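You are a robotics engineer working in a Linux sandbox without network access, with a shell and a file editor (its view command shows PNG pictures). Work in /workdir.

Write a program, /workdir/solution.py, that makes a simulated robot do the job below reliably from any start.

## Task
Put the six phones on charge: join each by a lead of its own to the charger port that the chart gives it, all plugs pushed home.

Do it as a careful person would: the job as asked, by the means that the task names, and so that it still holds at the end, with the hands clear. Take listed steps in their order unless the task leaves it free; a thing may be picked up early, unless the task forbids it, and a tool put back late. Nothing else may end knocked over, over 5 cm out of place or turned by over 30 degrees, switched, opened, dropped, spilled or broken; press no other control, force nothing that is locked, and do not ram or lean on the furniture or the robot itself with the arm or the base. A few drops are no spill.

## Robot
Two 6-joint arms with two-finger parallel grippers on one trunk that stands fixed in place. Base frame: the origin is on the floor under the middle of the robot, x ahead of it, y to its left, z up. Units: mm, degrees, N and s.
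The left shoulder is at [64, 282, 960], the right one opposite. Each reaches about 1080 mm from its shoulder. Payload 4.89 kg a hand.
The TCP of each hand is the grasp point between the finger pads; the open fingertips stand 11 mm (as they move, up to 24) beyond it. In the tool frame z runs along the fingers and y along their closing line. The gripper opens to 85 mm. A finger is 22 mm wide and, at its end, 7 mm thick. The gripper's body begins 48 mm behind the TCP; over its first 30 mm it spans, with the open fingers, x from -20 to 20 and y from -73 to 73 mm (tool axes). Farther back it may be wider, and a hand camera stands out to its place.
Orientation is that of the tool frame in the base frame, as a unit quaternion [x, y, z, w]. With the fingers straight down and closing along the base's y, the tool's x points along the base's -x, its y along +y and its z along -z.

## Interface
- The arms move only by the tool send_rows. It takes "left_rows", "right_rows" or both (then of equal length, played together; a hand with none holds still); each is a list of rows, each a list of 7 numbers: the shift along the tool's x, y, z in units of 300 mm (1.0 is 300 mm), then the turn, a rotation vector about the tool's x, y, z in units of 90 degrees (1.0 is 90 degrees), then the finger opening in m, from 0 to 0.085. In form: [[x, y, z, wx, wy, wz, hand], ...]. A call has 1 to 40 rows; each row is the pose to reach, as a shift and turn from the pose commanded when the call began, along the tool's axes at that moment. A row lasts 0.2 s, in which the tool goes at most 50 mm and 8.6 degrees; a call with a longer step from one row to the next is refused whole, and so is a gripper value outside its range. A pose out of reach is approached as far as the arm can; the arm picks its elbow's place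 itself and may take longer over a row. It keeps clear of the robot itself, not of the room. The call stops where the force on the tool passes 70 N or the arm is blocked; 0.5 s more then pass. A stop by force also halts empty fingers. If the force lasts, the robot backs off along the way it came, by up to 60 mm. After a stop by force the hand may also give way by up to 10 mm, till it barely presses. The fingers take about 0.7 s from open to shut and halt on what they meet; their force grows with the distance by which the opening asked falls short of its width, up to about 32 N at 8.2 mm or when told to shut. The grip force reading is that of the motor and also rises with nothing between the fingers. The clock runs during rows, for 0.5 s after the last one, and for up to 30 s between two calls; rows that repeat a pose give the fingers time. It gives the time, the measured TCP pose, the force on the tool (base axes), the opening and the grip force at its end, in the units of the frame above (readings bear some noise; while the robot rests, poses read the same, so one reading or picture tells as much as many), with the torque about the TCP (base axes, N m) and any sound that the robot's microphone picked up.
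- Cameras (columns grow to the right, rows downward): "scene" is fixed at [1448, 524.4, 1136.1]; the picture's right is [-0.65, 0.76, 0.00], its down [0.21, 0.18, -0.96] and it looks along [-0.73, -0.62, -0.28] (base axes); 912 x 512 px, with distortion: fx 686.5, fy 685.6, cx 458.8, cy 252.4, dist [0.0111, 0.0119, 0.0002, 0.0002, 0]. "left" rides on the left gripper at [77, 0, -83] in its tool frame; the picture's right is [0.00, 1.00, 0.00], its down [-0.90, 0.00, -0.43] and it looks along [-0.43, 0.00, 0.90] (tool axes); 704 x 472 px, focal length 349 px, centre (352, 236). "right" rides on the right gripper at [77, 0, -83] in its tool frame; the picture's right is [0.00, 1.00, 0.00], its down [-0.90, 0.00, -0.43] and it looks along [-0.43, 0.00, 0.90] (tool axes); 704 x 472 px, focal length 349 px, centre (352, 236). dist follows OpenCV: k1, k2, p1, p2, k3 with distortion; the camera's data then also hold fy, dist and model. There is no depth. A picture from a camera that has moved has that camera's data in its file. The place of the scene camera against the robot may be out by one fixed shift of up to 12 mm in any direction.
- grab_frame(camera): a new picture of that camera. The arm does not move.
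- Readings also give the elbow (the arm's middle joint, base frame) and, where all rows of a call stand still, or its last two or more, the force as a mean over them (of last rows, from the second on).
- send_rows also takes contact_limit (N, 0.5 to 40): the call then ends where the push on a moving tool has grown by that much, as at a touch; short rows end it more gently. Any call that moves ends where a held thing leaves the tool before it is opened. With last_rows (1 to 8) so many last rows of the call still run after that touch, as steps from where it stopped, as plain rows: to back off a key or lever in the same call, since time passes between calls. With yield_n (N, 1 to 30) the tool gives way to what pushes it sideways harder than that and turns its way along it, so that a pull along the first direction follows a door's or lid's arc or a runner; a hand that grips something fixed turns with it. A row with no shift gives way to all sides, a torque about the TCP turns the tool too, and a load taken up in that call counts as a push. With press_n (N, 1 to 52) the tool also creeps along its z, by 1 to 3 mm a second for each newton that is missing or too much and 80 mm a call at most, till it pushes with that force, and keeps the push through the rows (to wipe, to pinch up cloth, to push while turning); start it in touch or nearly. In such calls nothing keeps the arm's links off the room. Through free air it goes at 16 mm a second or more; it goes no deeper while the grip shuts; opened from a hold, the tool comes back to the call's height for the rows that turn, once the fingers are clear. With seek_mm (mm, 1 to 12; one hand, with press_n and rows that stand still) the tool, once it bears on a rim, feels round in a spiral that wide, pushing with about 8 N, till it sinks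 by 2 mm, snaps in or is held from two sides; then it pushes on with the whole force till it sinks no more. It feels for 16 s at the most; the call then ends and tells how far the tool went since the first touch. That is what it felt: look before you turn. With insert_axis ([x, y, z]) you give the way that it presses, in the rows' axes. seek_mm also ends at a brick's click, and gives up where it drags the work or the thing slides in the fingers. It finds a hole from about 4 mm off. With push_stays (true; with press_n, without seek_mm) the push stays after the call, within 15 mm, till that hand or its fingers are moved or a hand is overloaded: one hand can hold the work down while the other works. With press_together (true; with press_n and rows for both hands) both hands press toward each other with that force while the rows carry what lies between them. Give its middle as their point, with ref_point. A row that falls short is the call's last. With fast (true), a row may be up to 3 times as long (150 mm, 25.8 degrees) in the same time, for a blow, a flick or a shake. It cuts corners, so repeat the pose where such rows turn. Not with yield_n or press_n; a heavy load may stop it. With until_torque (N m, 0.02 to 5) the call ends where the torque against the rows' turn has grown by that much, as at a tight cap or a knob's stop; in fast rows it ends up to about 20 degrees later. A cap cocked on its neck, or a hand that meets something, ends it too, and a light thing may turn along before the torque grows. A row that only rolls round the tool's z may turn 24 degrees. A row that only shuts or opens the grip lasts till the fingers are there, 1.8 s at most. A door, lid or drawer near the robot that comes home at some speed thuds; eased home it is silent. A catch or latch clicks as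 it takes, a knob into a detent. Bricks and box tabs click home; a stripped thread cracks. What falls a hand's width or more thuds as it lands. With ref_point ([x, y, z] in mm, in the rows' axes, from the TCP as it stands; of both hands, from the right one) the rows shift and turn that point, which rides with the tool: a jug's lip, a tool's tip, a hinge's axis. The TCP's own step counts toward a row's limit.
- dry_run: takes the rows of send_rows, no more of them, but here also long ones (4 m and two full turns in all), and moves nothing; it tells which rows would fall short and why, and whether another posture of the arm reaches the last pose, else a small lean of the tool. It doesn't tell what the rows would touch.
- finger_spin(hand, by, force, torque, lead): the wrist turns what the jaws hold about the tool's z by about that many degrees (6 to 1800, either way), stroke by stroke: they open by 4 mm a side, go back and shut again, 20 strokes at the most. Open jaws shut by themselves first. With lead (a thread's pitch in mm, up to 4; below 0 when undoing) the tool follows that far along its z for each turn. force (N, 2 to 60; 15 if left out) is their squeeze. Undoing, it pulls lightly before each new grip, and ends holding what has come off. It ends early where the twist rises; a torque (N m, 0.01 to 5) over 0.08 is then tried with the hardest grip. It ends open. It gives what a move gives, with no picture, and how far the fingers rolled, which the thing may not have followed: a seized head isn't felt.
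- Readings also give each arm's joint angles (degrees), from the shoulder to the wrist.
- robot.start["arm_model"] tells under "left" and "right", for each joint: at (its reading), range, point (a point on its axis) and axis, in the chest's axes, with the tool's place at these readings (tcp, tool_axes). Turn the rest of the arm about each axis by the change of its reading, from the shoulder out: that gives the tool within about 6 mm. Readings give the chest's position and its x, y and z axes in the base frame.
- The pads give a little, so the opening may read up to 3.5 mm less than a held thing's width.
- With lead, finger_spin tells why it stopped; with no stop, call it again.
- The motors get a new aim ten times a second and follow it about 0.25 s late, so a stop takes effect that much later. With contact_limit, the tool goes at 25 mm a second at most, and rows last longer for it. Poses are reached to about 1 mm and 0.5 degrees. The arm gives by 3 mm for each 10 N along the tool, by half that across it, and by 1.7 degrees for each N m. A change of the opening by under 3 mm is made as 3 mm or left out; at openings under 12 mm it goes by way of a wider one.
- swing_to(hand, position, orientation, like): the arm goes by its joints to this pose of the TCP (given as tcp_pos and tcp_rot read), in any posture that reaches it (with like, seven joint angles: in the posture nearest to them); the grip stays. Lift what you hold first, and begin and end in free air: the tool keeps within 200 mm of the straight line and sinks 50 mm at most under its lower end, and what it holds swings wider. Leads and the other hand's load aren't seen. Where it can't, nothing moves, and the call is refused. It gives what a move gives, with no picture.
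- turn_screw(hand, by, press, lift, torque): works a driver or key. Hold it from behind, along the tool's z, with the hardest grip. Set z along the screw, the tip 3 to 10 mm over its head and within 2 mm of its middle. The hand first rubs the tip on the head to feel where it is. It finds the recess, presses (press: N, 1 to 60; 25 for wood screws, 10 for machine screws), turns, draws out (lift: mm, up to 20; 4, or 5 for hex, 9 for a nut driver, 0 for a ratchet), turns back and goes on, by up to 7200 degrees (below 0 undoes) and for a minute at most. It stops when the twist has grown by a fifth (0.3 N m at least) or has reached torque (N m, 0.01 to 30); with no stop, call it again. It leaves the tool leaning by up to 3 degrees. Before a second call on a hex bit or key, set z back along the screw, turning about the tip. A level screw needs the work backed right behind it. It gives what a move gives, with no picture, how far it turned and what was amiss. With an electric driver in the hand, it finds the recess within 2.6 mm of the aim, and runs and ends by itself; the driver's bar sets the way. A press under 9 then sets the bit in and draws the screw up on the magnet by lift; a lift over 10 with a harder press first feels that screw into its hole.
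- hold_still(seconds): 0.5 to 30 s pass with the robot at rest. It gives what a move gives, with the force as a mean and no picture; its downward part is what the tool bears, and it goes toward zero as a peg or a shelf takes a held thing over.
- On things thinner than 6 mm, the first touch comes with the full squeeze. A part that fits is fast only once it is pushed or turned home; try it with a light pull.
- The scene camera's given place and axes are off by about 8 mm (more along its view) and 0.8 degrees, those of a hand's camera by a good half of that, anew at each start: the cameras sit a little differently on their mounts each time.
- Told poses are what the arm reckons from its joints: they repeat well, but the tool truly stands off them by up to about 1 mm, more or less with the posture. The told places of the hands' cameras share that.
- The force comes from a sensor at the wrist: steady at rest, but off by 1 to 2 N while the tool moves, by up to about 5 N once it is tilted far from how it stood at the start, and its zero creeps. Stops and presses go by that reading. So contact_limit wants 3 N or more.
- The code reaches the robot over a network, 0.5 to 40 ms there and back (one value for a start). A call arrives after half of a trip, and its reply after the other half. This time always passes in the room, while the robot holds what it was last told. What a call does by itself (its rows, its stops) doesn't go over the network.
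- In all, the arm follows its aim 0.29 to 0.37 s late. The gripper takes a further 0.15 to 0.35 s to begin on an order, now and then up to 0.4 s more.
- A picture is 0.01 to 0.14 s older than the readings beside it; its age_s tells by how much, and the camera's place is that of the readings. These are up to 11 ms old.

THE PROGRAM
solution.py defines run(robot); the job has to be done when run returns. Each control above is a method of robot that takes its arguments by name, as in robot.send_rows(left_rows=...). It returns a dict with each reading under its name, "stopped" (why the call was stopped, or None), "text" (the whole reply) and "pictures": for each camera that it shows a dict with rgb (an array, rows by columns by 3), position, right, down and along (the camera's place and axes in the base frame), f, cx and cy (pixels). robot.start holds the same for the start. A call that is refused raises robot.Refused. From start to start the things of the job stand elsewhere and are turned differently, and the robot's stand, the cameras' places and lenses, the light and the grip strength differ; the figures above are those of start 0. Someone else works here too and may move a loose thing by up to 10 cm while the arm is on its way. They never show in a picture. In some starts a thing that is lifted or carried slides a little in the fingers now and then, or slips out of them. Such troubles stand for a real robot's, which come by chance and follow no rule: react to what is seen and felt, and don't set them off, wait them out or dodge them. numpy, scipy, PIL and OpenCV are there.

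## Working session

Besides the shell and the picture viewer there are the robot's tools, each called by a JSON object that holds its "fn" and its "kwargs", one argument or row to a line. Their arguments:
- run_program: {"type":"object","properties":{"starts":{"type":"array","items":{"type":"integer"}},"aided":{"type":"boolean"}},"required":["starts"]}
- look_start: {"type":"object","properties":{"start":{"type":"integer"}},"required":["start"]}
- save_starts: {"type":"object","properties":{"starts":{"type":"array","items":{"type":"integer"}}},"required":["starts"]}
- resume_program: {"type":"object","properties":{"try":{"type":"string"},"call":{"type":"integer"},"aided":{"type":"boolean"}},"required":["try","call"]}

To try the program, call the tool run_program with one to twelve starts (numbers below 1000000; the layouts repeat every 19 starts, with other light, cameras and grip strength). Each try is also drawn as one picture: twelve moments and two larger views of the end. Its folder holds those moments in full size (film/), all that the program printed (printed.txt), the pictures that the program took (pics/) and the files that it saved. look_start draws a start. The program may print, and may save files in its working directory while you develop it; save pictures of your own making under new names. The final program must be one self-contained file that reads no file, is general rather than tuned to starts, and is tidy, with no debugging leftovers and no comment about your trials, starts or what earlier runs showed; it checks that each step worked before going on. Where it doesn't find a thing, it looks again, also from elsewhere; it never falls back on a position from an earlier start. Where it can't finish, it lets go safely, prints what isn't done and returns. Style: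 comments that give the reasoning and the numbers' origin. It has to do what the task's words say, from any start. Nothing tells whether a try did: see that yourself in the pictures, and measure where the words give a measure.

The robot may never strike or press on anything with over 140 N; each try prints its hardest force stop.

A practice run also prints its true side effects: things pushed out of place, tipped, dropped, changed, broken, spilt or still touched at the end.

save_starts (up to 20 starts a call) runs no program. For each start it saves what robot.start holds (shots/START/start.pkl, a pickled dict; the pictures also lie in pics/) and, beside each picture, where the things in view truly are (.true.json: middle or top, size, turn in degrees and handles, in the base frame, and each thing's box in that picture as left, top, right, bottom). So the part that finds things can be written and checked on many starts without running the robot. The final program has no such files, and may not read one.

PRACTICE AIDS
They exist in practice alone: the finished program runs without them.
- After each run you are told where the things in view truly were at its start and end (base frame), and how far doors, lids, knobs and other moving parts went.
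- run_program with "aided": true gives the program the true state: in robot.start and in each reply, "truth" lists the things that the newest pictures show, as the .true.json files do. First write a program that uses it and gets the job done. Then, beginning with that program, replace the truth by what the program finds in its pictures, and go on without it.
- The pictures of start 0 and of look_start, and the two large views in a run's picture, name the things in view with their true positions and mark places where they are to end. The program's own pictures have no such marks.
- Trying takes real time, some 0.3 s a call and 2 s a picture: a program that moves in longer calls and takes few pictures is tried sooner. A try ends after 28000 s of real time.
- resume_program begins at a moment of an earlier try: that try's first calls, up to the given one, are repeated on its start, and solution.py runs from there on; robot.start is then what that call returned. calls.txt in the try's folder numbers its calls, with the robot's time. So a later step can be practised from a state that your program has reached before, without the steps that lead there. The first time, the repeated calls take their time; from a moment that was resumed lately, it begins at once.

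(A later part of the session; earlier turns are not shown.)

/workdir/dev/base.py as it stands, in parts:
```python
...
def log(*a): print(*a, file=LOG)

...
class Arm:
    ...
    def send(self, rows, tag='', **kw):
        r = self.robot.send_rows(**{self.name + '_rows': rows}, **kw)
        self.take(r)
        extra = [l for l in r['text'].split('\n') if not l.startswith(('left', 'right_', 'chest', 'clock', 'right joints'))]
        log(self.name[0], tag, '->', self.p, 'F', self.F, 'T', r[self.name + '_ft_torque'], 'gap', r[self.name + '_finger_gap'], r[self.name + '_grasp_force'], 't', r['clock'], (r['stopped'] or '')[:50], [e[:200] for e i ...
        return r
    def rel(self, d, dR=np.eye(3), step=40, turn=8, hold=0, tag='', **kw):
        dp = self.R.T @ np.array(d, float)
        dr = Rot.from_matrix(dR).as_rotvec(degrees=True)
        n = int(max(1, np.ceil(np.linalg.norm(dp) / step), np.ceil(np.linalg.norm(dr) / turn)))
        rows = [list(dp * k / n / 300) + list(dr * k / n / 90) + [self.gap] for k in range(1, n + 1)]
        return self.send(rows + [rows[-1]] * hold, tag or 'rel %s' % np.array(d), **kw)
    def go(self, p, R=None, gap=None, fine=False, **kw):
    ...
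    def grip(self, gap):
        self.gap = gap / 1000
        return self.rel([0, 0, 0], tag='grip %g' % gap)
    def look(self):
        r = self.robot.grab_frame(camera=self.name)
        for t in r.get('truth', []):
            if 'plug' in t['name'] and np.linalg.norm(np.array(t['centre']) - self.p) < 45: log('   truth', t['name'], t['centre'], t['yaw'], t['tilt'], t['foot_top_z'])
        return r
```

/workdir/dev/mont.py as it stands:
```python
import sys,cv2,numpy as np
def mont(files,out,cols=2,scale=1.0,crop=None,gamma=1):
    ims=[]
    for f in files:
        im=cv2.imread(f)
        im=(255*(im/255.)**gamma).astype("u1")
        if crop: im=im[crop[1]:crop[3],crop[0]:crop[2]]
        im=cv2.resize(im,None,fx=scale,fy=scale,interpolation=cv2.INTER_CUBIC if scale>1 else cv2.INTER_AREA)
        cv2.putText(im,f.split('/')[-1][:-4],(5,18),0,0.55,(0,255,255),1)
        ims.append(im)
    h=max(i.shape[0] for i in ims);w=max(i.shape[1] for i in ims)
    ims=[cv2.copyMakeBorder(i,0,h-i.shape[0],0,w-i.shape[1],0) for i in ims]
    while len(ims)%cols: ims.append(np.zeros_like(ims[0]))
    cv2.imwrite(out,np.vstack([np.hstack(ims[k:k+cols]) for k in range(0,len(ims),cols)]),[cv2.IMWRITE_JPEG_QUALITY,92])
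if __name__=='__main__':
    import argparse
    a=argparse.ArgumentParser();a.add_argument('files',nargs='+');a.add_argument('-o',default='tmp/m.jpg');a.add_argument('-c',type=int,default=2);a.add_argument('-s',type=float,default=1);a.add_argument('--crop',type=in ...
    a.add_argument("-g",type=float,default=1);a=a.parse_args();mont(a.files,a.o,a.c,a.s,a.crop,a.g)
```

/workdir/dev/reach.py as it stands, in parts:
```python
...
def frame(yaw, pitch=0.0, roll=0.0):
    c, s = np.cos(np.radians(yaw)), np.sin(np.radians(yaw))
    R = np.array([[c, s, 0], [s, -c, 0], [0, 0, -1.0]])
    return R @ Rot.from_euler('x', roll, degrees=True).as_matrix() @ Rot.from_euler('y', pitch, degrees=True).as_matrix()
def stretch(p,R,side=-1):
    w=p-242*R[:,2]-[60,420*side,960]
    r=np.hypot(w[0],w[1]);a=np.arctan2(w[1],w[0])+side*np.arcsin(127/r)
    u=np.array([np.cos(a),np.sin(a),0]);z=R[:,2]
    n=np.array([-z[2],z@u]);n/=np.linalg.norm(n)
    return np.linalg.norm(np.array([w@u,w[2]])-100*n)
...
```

```bash
cd /workdir; sed -i 's/np.arcsin(127\/r)/np.arcsin(133.8\/r)/' dev/reach.py
cat > dev/e6.py <<'EOF'
def rolled(yaw, pitch, roll): return frame(yaw, pitch, -roll)
def run(robot):
    L, A = Arm(robot, 'left'), Arm(robot, 'right')
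    still = lambda n: [[0, 0, 0, 0, 0, 0, A.gap]] * n
    def press(tag):
        A.send(still(12), tag, press_n=20, insert_axis=list(A.R.T @ [0, -1, 0])); A.look()
    A.go([699, -35, 850], frame(87), gap=16)
    for roll in (0, 10, 20):
        A.go([620, -40, 775], rolled(90, 0, roll))
        A.rel([0, 0, -20], step=1.5, contact_limit=3)
        A.rel([0, 0, 10])
    A.go([699, -35, 800], frame(87), gap=24)
    A.go([699.6, -36, 765.3], frame(87), hold=1); A.grip(0); A.look()
    A.rel([0, 0, 80])
    for roll, x in ((0, 677.6), (6, 677.6), (10, 677.6), (14, 677.6)):
        R = rolled(90, 0, roll)
        log('ROLL', roll)
        A.go(np.array([x, -125.7 + 21 + 3, 809.5]) - 21.8 * R[:, 2], R, hold=1); A.look()
        press('press')
        A.rel([0, 22, 0], step=2); A.look()
    A.go([699, -36, 850], frame(87)); A.go([699.6, -36, 765.8], frame(87), hold=1); A.grip(24); A.rel([0, 0, 40])
    for roll in (12, 18):
        log('ROLLED GRASP', roll)
        A.go([699, -30, 820], frame(90), gap=17)
        r = A.look()
        t = min((t for t in r['truth'] if t['name'] == 'small white plug'), key=lambda t: abs(t['centre'][0] - 699))
        log(t); yaw = (t['yaw'] - 90) % 360; b = np.array([np.cos(np.radians(yaw)), np.sin(np.radians(yaw)), 0])
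        R = rolled(yaw, 0, roll)
        g = np.array(t['centre']) + b * 7; g[2] = 740 + 15.5 * np.sin(np.radians(roll))
        A.go(g + [0, 0, 8] - 24.8 * R[:, 2], R, hold=1); A.look()
        A.rel([0, 0, -12], step=1.5, contact_limit=3)
        A.grip(0); A.look()
        A.rel([0, 0, 60]); A.look()
        A.rel([0, 0, 0], hold=20); A.look()
        A.rel([0, 0, -59.5], step=10); A.grip(20); A.rel([0, 0, 40])
EOF
cat dev/base.py dev/e6.py > solution.py
```

```text
(no output)
```

{"fn": "run_program", "kwargs": {
  "starts": [0],
  "aided": true
}}

```text
start 0: the program ran to its end; ended at 90 s after 71 calls; force stops 0; side effects: none; picture: runs/007_start0/film.png
truly, at the start (base frame, mm): white charging lead middle [959.0, 71.0, 743.0]; wide white plug middle [1016.0, -26.0, 744.0], turned -160.0 degrees; small white plug middle [985.0, -38.0, 743.0], turned -156.0 degrees; black charging lead middle [918.0, 75.0, 743.0]; wide black plug middle [933.0, -40.0, 744.0], turned -174.0 degrees; small black plug middle [888.0, -30.0, 743.0], turned 176.0 degrees; white charging lead middle [819.0, 74.0, 743.0]; wide white plug middle [851.0, -33.0, 744.0], turned -174.0 degrees; small white plug middle [817.0, -38.0, 743.0], turned -178.0 degrees; black charging lead middle [786.0, 133.0, 743.0]; wide black plug middle [790.0, 19.0, 745.0], turned 170.0 degrees; small black plug middle [754.0, 27.0, 743.0], turned 171.0 degrees; white charging lead middle [724.0, 67.0, 742.0]; wide white plug middle [737.0, -45.0, 744.0], turned 177.0 degrees; small white plug middle [699.0, -43.0, 743.0], turned 177.0 degrees; black charging lead middle [669.0, 177.0, 741.0]
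truly, at the end (base frame, mm): white charging lead middle [959.0, 71.0, 743.0]; wide white plug middle [1016.0, -26.0, 744.0], turned -160.0 degrees; small white plug middle [985.0, -38.0, 743.0], turned -156.0 degrees; black charging lead middle [918.0, 75.0, 743.0]; wide black plug middle [933.0, -40.0, 744.0], turned -174.0 degrees; small black plug middle [888.0, -30.0, 743.0], turned 176.0 degrees; white charging lead middle [819.0, 74.0, 743.0]; wide white plug middle [851.0, -33.0, 744.0], turned -174.0 degrees; small white plug middle [817.0, -38.0, 743.0], turned -178.0 degrees; black charging lead middle [786.0, 133.0, 743.0]; wide black plug middle [790.0, 19.0, 745.0], turned 170.0 degrees; small black plug middle [754.0, 27.0, 743.0], turned 171.0 degrees; white charging lead middle [714.0, 67.0, 742.0]; wide white plug middle [738.0, -46.0, 744.0], turned -178.0 degrees; small white plug middle [709.0, -42.0, 743.0], turned -173.0 degrees; black charging lead middle [669.0, 177.0, 741.0]
```

```bash
cd /workdir; d=$(ls -d runs/* | tail -1); cat $d/log.txt | sed 's/T \[[^]]*\]//' | cut -c1-160; ls $d/pics | grep png | tr '\n' ' '
```

```text
r go [699. -35. 850.] -> [698.7 -34.8 850.1] F [ 0.3 -0.2 -0.1]  gap 16.0 0.1 t 3.1  
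r go [620. -40. 775.] -> [620.7 -40.  774.5] F [ 0.2 -0.1  0.2]  gap 16.0 0.1 t 4.5  
r rel [  0   0 -20] -> [620.6 -40.1 765.1] F [-0.6 -0.1  0.7]  gap 15.6 0.0 t 7.0 stopped in row 10 (right hand): the force on the t 
r rel [ 0  0 10] -> [620.6 -40.4 775. ] F [-0.3  0.1 -0.1]  gap 16.0 0.0 t 7.9  
r go [620. -40. 775.] -> [619.8 -39.8 775.5] F [-0.3  0.   0.4]  gap 16.0 0.0 t 9.0  
r rel [  0   0 -20] -> [619.8 -39.9 766.9] F [0.1 0.4 0.6]  gap 16.0 0.0 t 11.2 stopped in row 8 (right hand): the force on the to 
r rel [ 0  0 10] -> [619.6 -39.8 776.8] F [0.2 0.1 0.2]  gap 16.0 0.2 t 12.1  
r go [620. -40. 775.] -> [620.  -40.3 775.3] F [0.3 0.3 0.6]  gap 16.0 0.0 t 13.2  
r rel [  0   0 -20] -> [620.2 -40.  768. ] F [0.1 0.3 1.5]  gap 15.6 0.2 t 15.2 stopped in row 8 (right hand): the force on the to 
r rel [ 0  0 10] -> [620.  -39.8 778.3] F [0.1 0.6 0. ]  gap 16.0 0.1 t 16.1  
r go [699. -35. 800.] -> [699.3 -35.4 799.6] F [-0.3 -0.1 -0.2]  gap 23.9 0.0 t 17.6  
r go [699.6 -36.  765.3] -> [699.8 -36.1 765.1] F [-0.2 -0.1  0.1]  gap 23.9 0.0 t 18.8  
r grip 0 -> [699.6 -36.  765.2] F [ 0.4 -0.1  0.1]  gap 12.0 32.2 t 20.1  
   truth wide white plug [737.0, -45.0, 744.0] 177.0 90 [740.0, 748.0]
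   truth small white plug [699.0, -43.0, 743.0] 176.0 90 [740.0, 747.0]
r rel [ 0  0 80] -> [699.2 -36.2 845.4] F [ 0.2  0.  -0.4]  gap 12.0 31.6 t 21.4  
ROLL 0
r go [ 677.6 -101.7  831.3] -> [ 677.9 -102.   830.9] F [-0.2 -0.2 -0.5]  gap 12.0 32.2 t 22.7  
   truth small white plug [678.0, -109.0, 809.0] 180.0 90 [806.0, 813.0]
r press -> [ 677.6 -112.1  831.6] F [ 2.  21.1 -1.4]  gap 12.0 32.1 t 25.9  ['heard: snap']
   truth small white plug [678.0, -119.0, 810.0] -180.0 89 [806.0, 813.0]
r rel [ 0 22  0] -> [678.4 -97.4 830.3] F [-0.1 -0.3 -0.2]  gap 12.0 32.1 t 28.8  ['heard: pop']
   truth small white plug [678.0, -104.0, 809.0] -180.0 90 [805.0, 812.0]
ROLL 6
r go [ 675.32 -101.7   831.18] -> [ 674.8 -101.8  831.2] F [ 0.5  0.2 -0.4]  gap 12.0 31.5 t 30.0  
   truth small white plug [677.0, -108.0, 810.0] -180.0 90 [806.0, 814.0]
r press -> [ 675.1 -107.9  832. ] F [ 1.7 18.4 -1.5]  gap 12.0 31.5 t 33.1  
   truth small white plug [677.0, -114.0, 810.0] -180.0 89 [806.0, 815.0]
r rel [ 0 22  0] -> [675.4 -92.7 831.5] F [ 0.5 -0.1  0.2]  gap 12.0 31.8 t 36.1  
   truth small white plug [678.0, -99.0, 810.0] -180.0 90 [806.0, 814.0]
ROLL 10
r go [ 673.81 -101.7   830.97] -> [ 673.7 -101.3  830.5] F [0.2 0.7 0.3]  gap 12.0 31.8 t 37.2  
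   truth small white plug [677.0, -108.0, 809.0] -180.0 90 [805.0, 813.0]
r press -> [ 673.3 -107.7  830.6] F [ 3.  20.4 -1.1]  gap 12.0 31.4 t 40.4  
   truth small white plug [677.0, -114.0, 809.0] -180.0 89 [805.0, 814.0]
r rel [ 0 22  0] -> [674.  -92.3 829.8] F [0.  0.  0.3]  gap 12.0 31.5 t 43.5  
   truth small white plug [677.0, -99.0, 808.0] 180.0 90 [804.0, 813.0]
ROLL 14
r go [ 672.33 -101.7   830.65] -> [ 671.5 -102.2  830.7] F [0.3 0.6 0. ]  gap 12.0 31.9 t 44.7  
   truth small white plug [677.0, -109.0, 810.0] -180.0 90 [805.0, 814.0]
r press -> [ 671.9 -107.   831.4] F [ 1.9 20.6 -1. ]  gap 12.0 31.4 t 47.8  
   truth small white plug [677.0, -113.0, 810.0] -179.0 89 [805.0, 815.0]
r rel [ 0 22  0] -> [672.  -92.7 830.8] F [0.5 0.1 0.2]  gap 12.0 31.6 t 50.8  
   truth small white plug [677.0, -99.0, 810.0] -180.0 90 [805.0, 814.0]
r go [699. -36. 850.] -> [698.6 -35.4 849.5] F [-0.2 -0.1  0.4]  gap 12.0 32.4 t 51.9  
r go [699.6 -36.  765.8] -> [700.3 -35.7 766.2] F [-0.4  0.1  0.3]  gap 12.0 31.9 t 53.4  
r grip 24 -> [700.3 -35.7 766.2] F [-0.1  0.   0. ]  gap 23.9 0.1 t 54.9  
r rel [ 0  0 40] -> [700.1 -35.5 805.8] F [ 0.5  0.  -0.1]  gap 23.9 0.0 t 56.0  
ROLLED GRASP 12
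r go [699. -30. 820.] -> [699.2 -30.3 820.7] F [ 0.2 -0.2 -0.4]  gap 16.7 0.0 t 57.6  
{'name': 'small white plug', 'centre': [700.0, -42.0, 743.0], 'size': [12.0, 7.0, 28.0], 'yaw': 179.0, 'tilt': 90, 'foot_top_z': [740.0, 747.0]}
r go [694.97 -34.91 775.48] -> [695.3 -35.1 775.2] F [0.2 0.3 0.5]  gap 16.7 0.0 t 59.0  
   truth small white plug [700.0, -42.0, 743.0] 179.0 90 [740.0, 747.0]
r rel [  0   0 -12] -> [695.4 -34.7 767.3] F [0.2 0.  1.2]  gap 16.7 0.0 t 61.4 stopped in row 9 (right hand): the force on the to 
r grip 0 -> [695.4 -34.7 767.5] F [ 0.1 -0.3  0.8]  gap 12.3 31.5 t 62.7  
   truth small white plug [700.0, -42.0, 743.0] 179.0 90 [740.0, 747.0]
r rel [ 0  0 60] -> [695.2 -34.8 827. ] F [0.5 0.  0.4]  gap 12.3 31.6 t 63.9  
   truth small white plug [700.0, -43.0, 803.0] 179.0 90 [800.0, 806.0]
r rel [0 0 0] -> [695.2 -34.8 827. ] F [0.1 0.1 0.5]  gap 12.3 32.1 t 68.8  
   truth small white plug [700.0, -42.0, 803.0] 179.0 90 [799.0, 806.0]
r rel [  0.    0.  -59.5] -> [695.5 -34.8 768.5] F [-0.1 -0.1  2.5]  gap 12.0 31.7 t 70.7  
r grip 20 -> [695.4 -34.9 767.5] F [0.5 0.5 0.6]  gap 19.9 0.1 t 72.0  
r rel [ 0  0 40] -> [695.  -35.1 807.5] F [ 0.   0.2 -0.1]  gap 19.9 0.0 t 73.2  
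ROLLED GRASP 18
r go [699. -30. 820.] -> [698.5 -30.1 820.5] F [ 0.3 -0.4 -0.4]  gap 16.7 0.1 t 74.3  
{'name': 'small white plug', 'centre': [700.0, -43.0, 743.0], 'size': [12.0, 7.0, 28.0], 'yaw': -180.0, 'tilt': 90, 'foot_top_z': [740.0, 747.0]}
r go [692.34 -36.   776.38] -> [692.1 -35.4 775.8] F [0.7 0.2 0.9]  gap 16.7 0.0 t 75.8  
   truth small white plug [700.0, -43.0, 743.0] -180.0 90 [740.0, 747.0]
r rel [  0   0 -12] -> [692.3 -35.4 768.1] F [0.1 0.2 1.3]  gap 16.7 0.1 t 78.0 stopped in row 8 (right hand): the force on the to 
r grip 0 -> [692.  -35.4 769.5] F [-0.7  0.3  3.8]  gap 0.0 25.5 t 79.5  
   truth small white plug [708.0, -42.0, 743.0] -174.0 90 [740.0, 747.0]
r rel [ 0  0 60] -> [692.3 -35.9 828. ] F [0.1 0.3 0.5]  gap 0.0 25.5 t 80.6  
r rel [0 0 0] -> [692.4 -35.9 828.2] F [0.  0.6 0.1]  gap 0.0 26.0 t 85.6  
r rel [  0.    0.  -59.5] -> [692.8 -35.7 769.7] F [0.3 0.6 3. ]  gap 0.0 25.5 t 87.5  
r grip 20 -> [692.9 -35.5 768.6] F [0.3 0.5 0.8]  gap 19.9 0.0 t 89.0  
r rel [ 0  0 40] -> [692.4 -35.8 808.5] F [0.1 0.5 0.5]  gap 19.9 0.1 t 90.2  
000_left.png 000_right.png 000_scene.png 017_right.png 021_right.png 023_right.png 026_right.png 028_right.png 030_right.png 033_right.png 035_right.png 037_right.png 040_right.png 042_right.png 044_right.png 047_right.png 054_right.png 056_right.png 060_right.png 062_right.png 065_right.png 071_right.png 073_right.png 077_right.png 079_right.png 082_right.png 
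```

```bash
cd /workdir
cat >> dev/base.py <<'EOF'

def rolled(yaw, pitch, roll): return frame(yaw, pitch, -roll)
def grasp_pose(front, yaw, pitch, roll, s, gap, table=740.2):
    """front: middle of body's front face. s: fingertips' front corner behind it."""
    R, R0 = rolled(yaw, pitch, roll), rolled(yaw, 0, roll)
    t = (front[2] - table - (gap / 2 + 5.8) * abs(np.sin(np.radians(roll)))) / np.cos(np.radians(roll))
    c = front + R0[:, 0] * s + R0[:, 2] * t
    return c - R @ [-11, 0, 24.8], R
def truth_plug(A, name, near):
    r = A.look()
    t = min((t for t in r['truth'] if t['name'] == name), key=lambda t: np.linalg.norm(np.array(t['centre'][:2]) - near))
    log(t); yaw = (t['yaw'] - 90) % 360; b = np.array([np.cos(np.radians(yaw)), np.sin(np.radians(yaw)), 0])
    wide = 'wide' in name
    f = np.array(t['centre']) - b * (7.5 if wide else 7.7); f[2] = 744 if wide else 743.5
    return f, yaw
EOF
cat > dev/e7.py <<'EOF'
def run(robot):
    L, A = Arm(robot, 'left'), Arm(robot, 'right')
    still = lambda n: [[0, 0, 0, 0, 0, 0, A.gap]] * n
    def press(tag, n=10, **kw):
        r = A.send(still(n), tag, press_n=20, insert_axis=list(A.R.T @ [0, -1, 0]), **kw); A.look(); return r
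    A.go([850, -35, 850], frame(90), gap=16)
    f, yaw = truth_plug(A, 'small black plug', [888, -30])
    p, R = grasp_pose(f, yaw, 20, 12, 6, 16)
    A.go(p + [0, 0, 20], R); A.look()
    A.go(p + [0, 0, 0.3], R, hold=1); A.look(); A.grip(0); A.look()
    off = A.R.T @ (f - A.p)
    A.rel([0, 0, 85]); A.look()
    R = rolled(90, 20, 12)
    tgt = np.array([989.9, -125.4 + 6.5 + 4, 809.7]) - R @ off
    A.go(tgt + [0, 15, 10], R); A.go(tgt, R, hold=2); A.look()
    r = press('press')
    if 'snap' not in r['text']:
        r = press('yield', yield_n=1.5)
    A.rel([0, 25, 0], step=2); A.look()
    A.go(tgt + [0.8, 0, -0.5], R, hold=2); A.look()
    try: r = press('yield', yield_n=1.5)
    except robot.Refused as e: log(e)
    A.rel([0, 25, 0], step=2); A.look()
    A.go(p + [0, 0, 85], rolled(yaw, 20, 12)); A.go(p + [0, 0, 1], rolled(yaw, 20, 12)); A.grip(20); A.rel([0, 0, 60])
    # rake
    A.grip(0)
    R = rolled(100, 0, 36)
    tip = np.array([1033, -15, 740.5 + 5.8 * np.sin(np.radians(36))])
    A.go(tip + [-20, 0, 40] - 24.8 * R[:, 2], R); A.look()
    A.go(tip + [0, 0, 12] - 24.8 * R[:, 2], R); A.look()
    A.rel([0, 0, -12], step=4); A.look()
    for k in range(3):
        A.rel([-22, -5, 0], step=8); A.look()
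    A.rel([0, 0, 60]); A.go([850, 0, 950], frame(90, 15), gap=85); A.look()
EOF
cat dev/base.py dev/e7.py > solution.py
```

```text
(no output)
```

{"fn": "run_program", "kwargs": {
  "starts": [0],
  "aided": true
}}

```text
start 0: the program ran to its end; ended at 45 s after 45 calls; force stops 0; side effects: none; picture: runs/008_start0/film.png
truly, at the start (base frame, mm): white charging lead middle [959.0, 71.0, 743.0]; wide white plug middle [1016.0, -26.0, 744.0], turned -160.0 degrees; small white plug middle [985.0, -38.0, 743.0], turned -156.0 degrees; black charging lead middle [918.0, 75.0, 743.0]; wide black plug middle [933.0, -40.0, 744.0], turned -174.0 degrees; small black plug middle [888.0, -30.0, 743.0], turned 176.0 degrees; white charging lead middle [819.0, 74.0, 743.0]; wide white plug middle [851.0, -33.0, 744.0], turned -174.0 degrees; small white plug middle [817.0, -38.0, 743.0], turned -178.0 degrees; black charging lead middle [786.0, 133.0, 743.0]; wide black plug middle [790.0, 19.0, 745.0], turned 170.0 degrees; small black plug middle [754.0, 27.0, 743.0], turned 171.0 degrees; white charging lead middle [724.0, 67.0, 742.0]; wide white plug middle [737.0, -45.0, 744.0], turned 177.0 degrees; small white plug middle [699.0, -43.0, 743.0], turned 177.0 degrees; black charging lead middle [669.0, 177.0, 741.0]
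truly, at the end (base frame, mm): white charging lead middle [953.0, 70.0, 743.0]; wide white plug middle [969.0, -36.0, 744.0], turned 179.0 degrees; small white plug middle [955.0, -44.0, 744.0], turned -178.0 degrees; black charging lead middle [940.0, 63.0, 744.0]; wide black plug middle [916.0, -51.0, 744.0], turned 151.0 degrees; small black plug middle [887.0, -29.0, 743.0], turned 172.0 degrees; white charging lead middle [819.0, 74.0, 743.0]; wide white plug middle [851.0, -33.0, 744.0], turned -174.0 degrees; small white plug middle [817.0, -38.0, 743.0], turned -178.0 degrees; black charging lead middle [786.0, 133.0, 743.0]; wide black plug middle [790.0, 19.0, 745.0], turned 170.0 degrees; small black plug middle [754.0, 27.0, 743.0], turned 171.0 degrees; white charging lead middle [724.0, 67.0, 742.0]; wide white plug middle [737.0, -45.0, 744.0], turned 177.0 degrees; small white plug middle [699.0, -43.0, 743.0], turned 177.0 degrees; black charging lead middle [669.0, 177.0, 741.0]
```

```bash
cd /workdir; d=$(ls -d runs/* | tail -1); cat $d/log.txt | sed 's/T \[[^]]*\]//' | cut -c1-200; ls $d/pics | grep png | tr '\n' ' '
```

```text
r go [850. -35. 850.] -> [850.  -34.9 850. ] F [ 0.4 -0.6  0.3]  gap 16.0 0.1 t 3.2  
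{'name': 'small black plug', 'centre': [888.0, -30.0, 743.0], 'size': [12.0, 7.0, 28.0], 'yaw': 176.0, 'tilt': 90, 'foot_top_z': [740.0, 747.0]}
r go [882.49 -29.46 789.54] -> [882.3 -28.9 790.1] F [ 0.2 -0.2 -0.2]  gap 16.0 0.1 t 4.5  
r go [882.49 -29.46 769.84] -> [882.5 -29.5 769.4] F [-0.1 -0.4  0.4]  gap 15.6 0.1 t 5.7  
   truth small black plug [888.0, -30.0, 743.0] 176.0 90 [740.0, 747.0]
   truth wide white plug [851.0, -33.0, 744.0] -174.0 90 [740.0, 748.0]
r grip 0 -> [882.5 -29.5 769.5] F [0.1 0.1 0. ]  gap 12.3 32.2 t 7.0  
   truth small black plug [887.0, -29.0, 743.0] 175.0 90 [740.0, 747.0]
   truth wide white plug [851.0, -33.0, 744.0] -174.0 90 [740.0, 748.0]
r rel [ 0  0 85] -> [882.6 -29.3 854.1] F [ 0.5  0.  -0.8]  gap 12.3 32.3 t 8.3  
   truth small black plug [887.0, -29.0, 828.0] 175.0 90 [825.0, 831.0]
r go [984.32 -91.86 845.62] -> [983.6 -91.5 845.9] F [ 0.1 -0.4 -1.2]  gap 12.3 32.0 t 9.7  
r go [ 984.32 -106.86  835.62] -> [ 984.9 -107.3  835.7] F [ 0.3  0.5 -0.7]  gap 12.3 31.7 t 11.0  
   truth small black plug [990.0, -107.0, 809.0] 179.0 90 [806.0, 813.0]
r press -> [ 984.  -116.2  836.3] F [ 3.2 19.7 -0.5]  gap 12.3 31.8 t 13.8  
   truth small black plug [989.0, -115.0, 810.0] -178.0 84 [805.0, 815.0]
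r yield -> [ 984.4 -116.6  836.5] F [ 0.1 19.7 -0.7]  gap 12.3 31.7 t 16.5  
   truth small black plug [989.0, -115.0, 810.0] -179.0 83 [805.0, 815.0]
r rel [ 0 25  0] -> [ 985.4 -101.3  835.4] F [ 0.4 -0.4 -0.8]  gap 12.3 32.1 t 19.8  
   truth small black plug [990.0, -101.0, 809.0] -179.0 85 [804.0, 814.0]
r go [ 985.12 -106.86  835.12] -> [ 985.  -107.6  835.4] F [ 0.4  0.2 -0.9]  gap 12.3 31.2 t 21.2  
   truth small black plug [990.0, -107.0, 809.0] -179.0 85 [804.0, 814.0]
r yield -> [ 984.8 -117.2  836.5] F [ 0.4 18.5  0.8]  gap 12.0 32.0 t 23.9  
   truth small black plug [990.0, -115.0, 810.0] -178.0 83 [805.0, 816.0]
r rel [ 0 25  0] -> [ 986.5 -101.3  835. ] F [ 0.3 -0.2 -1. ]  gap 12.0 32.0 t 27.3  
   truth small black plug [991.0, -99.0, 809.0] -179.0 84 [804.0, 814.0]
r go [882.49 -29.46 854.54] -> [881.9 -30.4 855. ] F [ 0.4 -0.3 -0.8]  gap 12.0 32.6 t 28.8  
r go [882.49 -29.46 770.54] -> [882.1 -28.7 770.6] F [ 0.5  0.1 -0.3]  gap 12.0 32.0 t 30.1  
r grip 20 -> [882.1 -28.8 770.4] F [ 0.6  0.3 -0.6]  gap 19.9 0.1 t 31.4  
r rel [ 0  0 60] -> [881.9 -29.  830.1] F [ 0.   0.2 -0.9]  gap 19.9 0.0 t 32.6  
r grip 0 -> [881.9 -29.  830.3] F [ 0.  -0.2 -1.1]  gap 0.0 25.2 t 33.9  
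r go [998.64 -17.53 803.97] -> [998.6 -17.4 803.5] F [0.3 0.9 0.4]  gap 0.0 25.6 t 35.4  
r go [1018.64  -17.53  775.97] -> [1018.4  -17.7  776.2] F [0.3 1.1 0.5]  gap 0.0 25.7 t 36.3  
   truth wide white plug [1016.0, -26.0, 744.0] -161.0 90 [740.0, 748.0]
r rel [  0   0 -12] -> [1018.8  -17.4  769.7] F [-1.   0.1  9.8]  gap 0.0 25.7 t 37.9  
   truth wide white plug [1017.0, -26.0, 744.0] -161.0 90 [740.0, 749.0]
r rel [-22  -5   0] -> [998.9 -23.  769.7] F [4.6 1.5 8. ]  gap 0.0 25.5 t 39.2  
   truth wide white plug [998.0, -30.0, 744.0] -163.0 90 [740.0, 748.0]
   truth small white plug [985.0, -39.0, 744.0] -156.0 88 [740.0, 747.0]
r rel [-22  -5   0] -> [976.8 -27.1 770.6] F [5.4 2.1 9.9]  gap 0.0 26.0 t 40.6  
   truth wide white plug [983.0, -33.0, 744.0] -172.0 90 [740.0, 748.0]
   truth small white plug [970.0, -42.0, 743.0] -169.0 89 [740.0, 747.0]
r rel [-22  -5   0] -> [954.7 -32.6 770.8] F [4.4 1.8 8.7]  gap 0.0 26.0 t 41.9  
   truth wide white plug [970.0, -36.0, 744.0] -179.0 90 [740.0, 749.0]
   truth small white plug [956.0, -44.0, 744.0] -178.0 88 [740.0, 747.0]
r rel [ 0  0 60] -> [953.4 -32.3 823.5] F [0.4 0.9 0.3]  gap 0.0 26.6 t 43.1  
r go [850.   0. 950.] -> [849.9  -0.7 950.9] F [ 0.1 -0.6 -1. ]  gap 85.1 0.0 t 44.8  
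000_left.png 000_right.png 000_scene.png 002_right.png 004_right.png 007_right.png 009_right.png 011_right.png 015_right.png 017_right.png 020_right.png 022_right.png 024_right.png 027_right.png 029_right.png 038_right.png 040_right.png 042_right.png 044_right.png 047_right.png 049_right.png 052_right.png 
```

```bash
cd /workdir/runs/008_start0/pics; python3 /workdir/dev/mont.py 007_right.png 011_right.png 015_right.png 017_right.png 027_right.png --crop 285 255 425 385 -s 2.2 -c 5 -g 0.55 -o /workdir/tmp/m2.jpg; python3 /workdir/dev/mont.py 042_right.png 049_right.png 052_right.png ../film/09*.png -c 2 -s 0.8 -g 0.8 -o /workdir/tmp/m.jpg
```

```text
(no output)
```

View /workdir/tmp/m2.jpg

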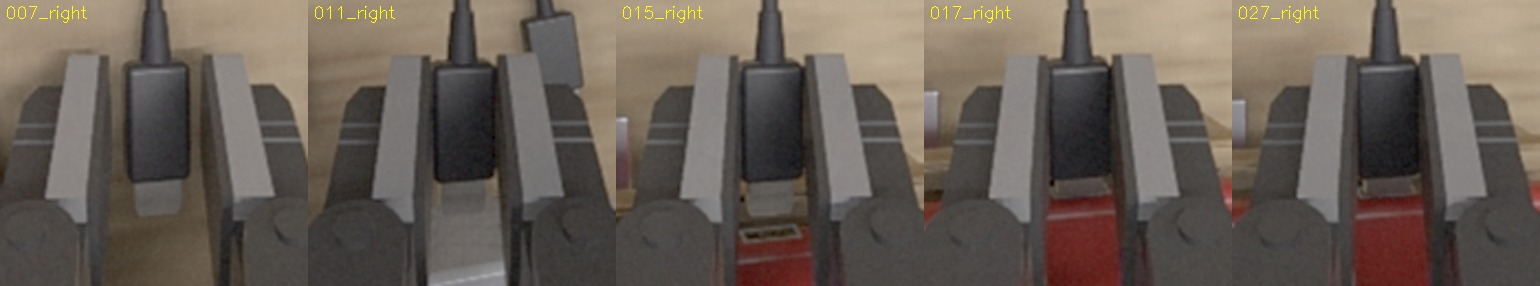

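View /workdir/tmp/m.jpg

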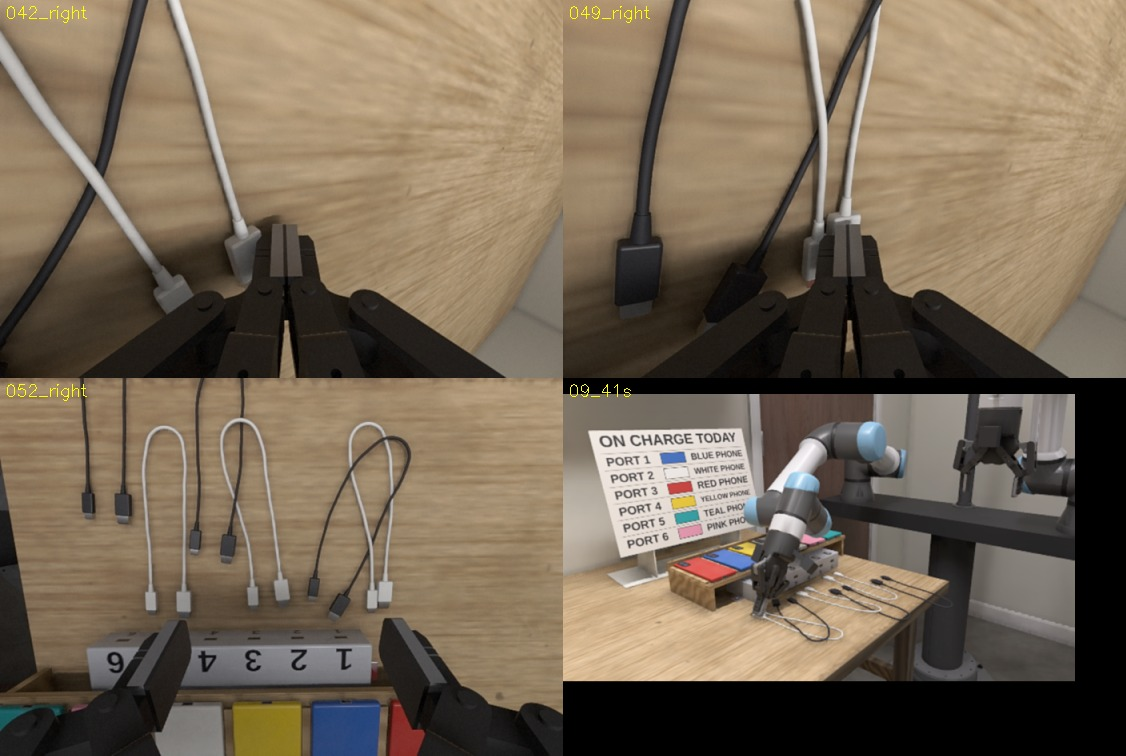

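```bash
cd /workdir; ls dev runs; cat dev/base.py
```

```text
dev:
ba.py
base.py
e1.py
e2.py
e3.py
e4.py
e5.py
e6.py
e7.py
mont.py
reach.py
stations.py
tri.py
tri2.py

runs:
002_start0
003_start1
003_start2
003_start3
003_start4
003_start5
003_start6
003_start7
003_start8
003_start9
004_start0
005_start0
006_start0
007_start0
008_start0
import numpy as np, cv2, time, sys
from scipy.spatial.transform import Rotation as Rot
np.set_printoptions(suppress=True, precision=2, linewidth=200)
LOG = open('log.txt', 'w', buffering=1)
def log(*a): print(*a, file=LOG)

def frame(yaw, pitch=0.0, roll=0.0):
    """tool x along heading yaw (deg), z down; pitch about tool y, roll about heading."""
    c, s = np.cos(np.radians(yaw)), np.sin(np.radians(yaw))
    R = np.array([[c, s, 0], [s, -c, 0], [0, 0, -1.0]])
    return R @ Rot.from_euler('x', roll, degrees=True).as_matrix() @ Rot.from_euler('y', pitch, degrees=True).as_matrix()

class Arm:
    def __init__(self, robot, name):
        self.robot, self.name = robot, name
        self.take(robot.start)
        self.gap = min(0.085, robot.start[name + '_finger_gap'] / 1000)
    def take(self, r):
        self.r = r
        self.p = np.array(r[self.name + '_tcp_pos'], float)
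        self.R = Rot.from_quat(r[self.name + '_tcp_rot']).as_matrix()
        self.F = np.array(r[self.name + '_force'])
    def send(self, rows, tag='', **kw):
        r = self.robot.send_rows(**{self.name + '_rows': rows}, **kw)
        self.take(r)
        extra = [l for l in r['text'].split('\n') if not l.startswith(('left', 'right_', 'chest', 'clock', 'right joints'))]
        log(self.name[0], tag, '->', self.p, 'F', self.F, 'T', r[self.name + '_ft_torque'], 'gap', r[self.name + '_finger_gap'], r[self.name + '_grasp_force'], 't', r['clock'], (r['stopped'] or '')[:50], [e[:200] for e in extra if not e.startswith('stopped')] or '')
        return r
    def rel(self, d, dR=np.eye(3), step=40, turn=8, hold=0, tag='', **kw):
        dp = self.R.T @ np.array(d, float)
        dr = Rot.from_matrix(dR).as_rotvec(degrees=True)
        n = int(max(1, np.ceil(np.linalg.norm(dp) / step), np.ceil(np.linalg.norm(dr) / turn)))
        rows = [list(dp * k / n / 300) + list(dr * k / n / 90) + [self.gap] for k in range(1, n + 1)]
        return self.send(rows + [rows[-1]] * hold, tag or 'rel %s' % np.array(d), **kw)
    def go(self, p, R=None, gap=None, fine=False, **kw):
        if gap is not None: self.gap = gap / 1000
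        R = self.R if R is None else R
        r = self.rel(np.array(p) - self.p, self.R.T @ R, tag='go %s' % np.array(p, float), **kw)
        if fine:
            for _ in range(2):
                if np.linalg.norm(np.array(p) - self.p) < 0.3: break
                r = self.rel(np.array(p) - self.p, self.R.T @ R, tag='  fine')
        return r
    def grip(self, gap):
        self.gap = gap / 1000
        return self.rel([0, 0, 0], tag='grip %g' % gap)
    def look(self):
        r = self.robot.grab_frame(camera=self.name)
        for t in r.get('truth', []):
            if 'plug' in t['name'] and np.linalg.norm(np.array(t['centre']) - self.p) < 45: log('   truth', t['name'], t['centre'], t['yaw'], t['tilt'], t['foot_top_z'])
        return r

def rolled(yaw, pitch, roll): return frame(yaw, pitch, -roll)
def grasp_pose(front, yaw, pitch, roll, s, gap, table=740.2):
    """front: middle of body's front face. s: fingertips' front corner behind it."""
    R, R0 = rolled(yaw, pitch, roll), rolled(yaw, 0, roll)
    t = (front[2] - table - (gap / 2 + 5.8) * abs(np.sin(np.radians(roll)))) / np.cos(np.radians(roll))
    c = front + R0[:, 0] * s + R0[:, 2] * t
    return c - R @ [-11, 0, 24.8], R
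def truth_plug(A, name, near):
    r = A.look()
    t = min((t for t in r['truth'] if t['name'] == name), key=lambda t: np.linalg.norm(np.array(t['centre'][:2]) - near))
    log(t); yaw = (t['yaw'] - 90) % 360; b = np.array([np.cos(np.radians(yaw)), np.sin(np.radians(yaw)), 0])
    wide = 'wide' in name
    f = np.array(t['centre']) - b * (7.5 if wide else 7.7); f[2] = 744 if wide else 743.5
    return f, yaw
```

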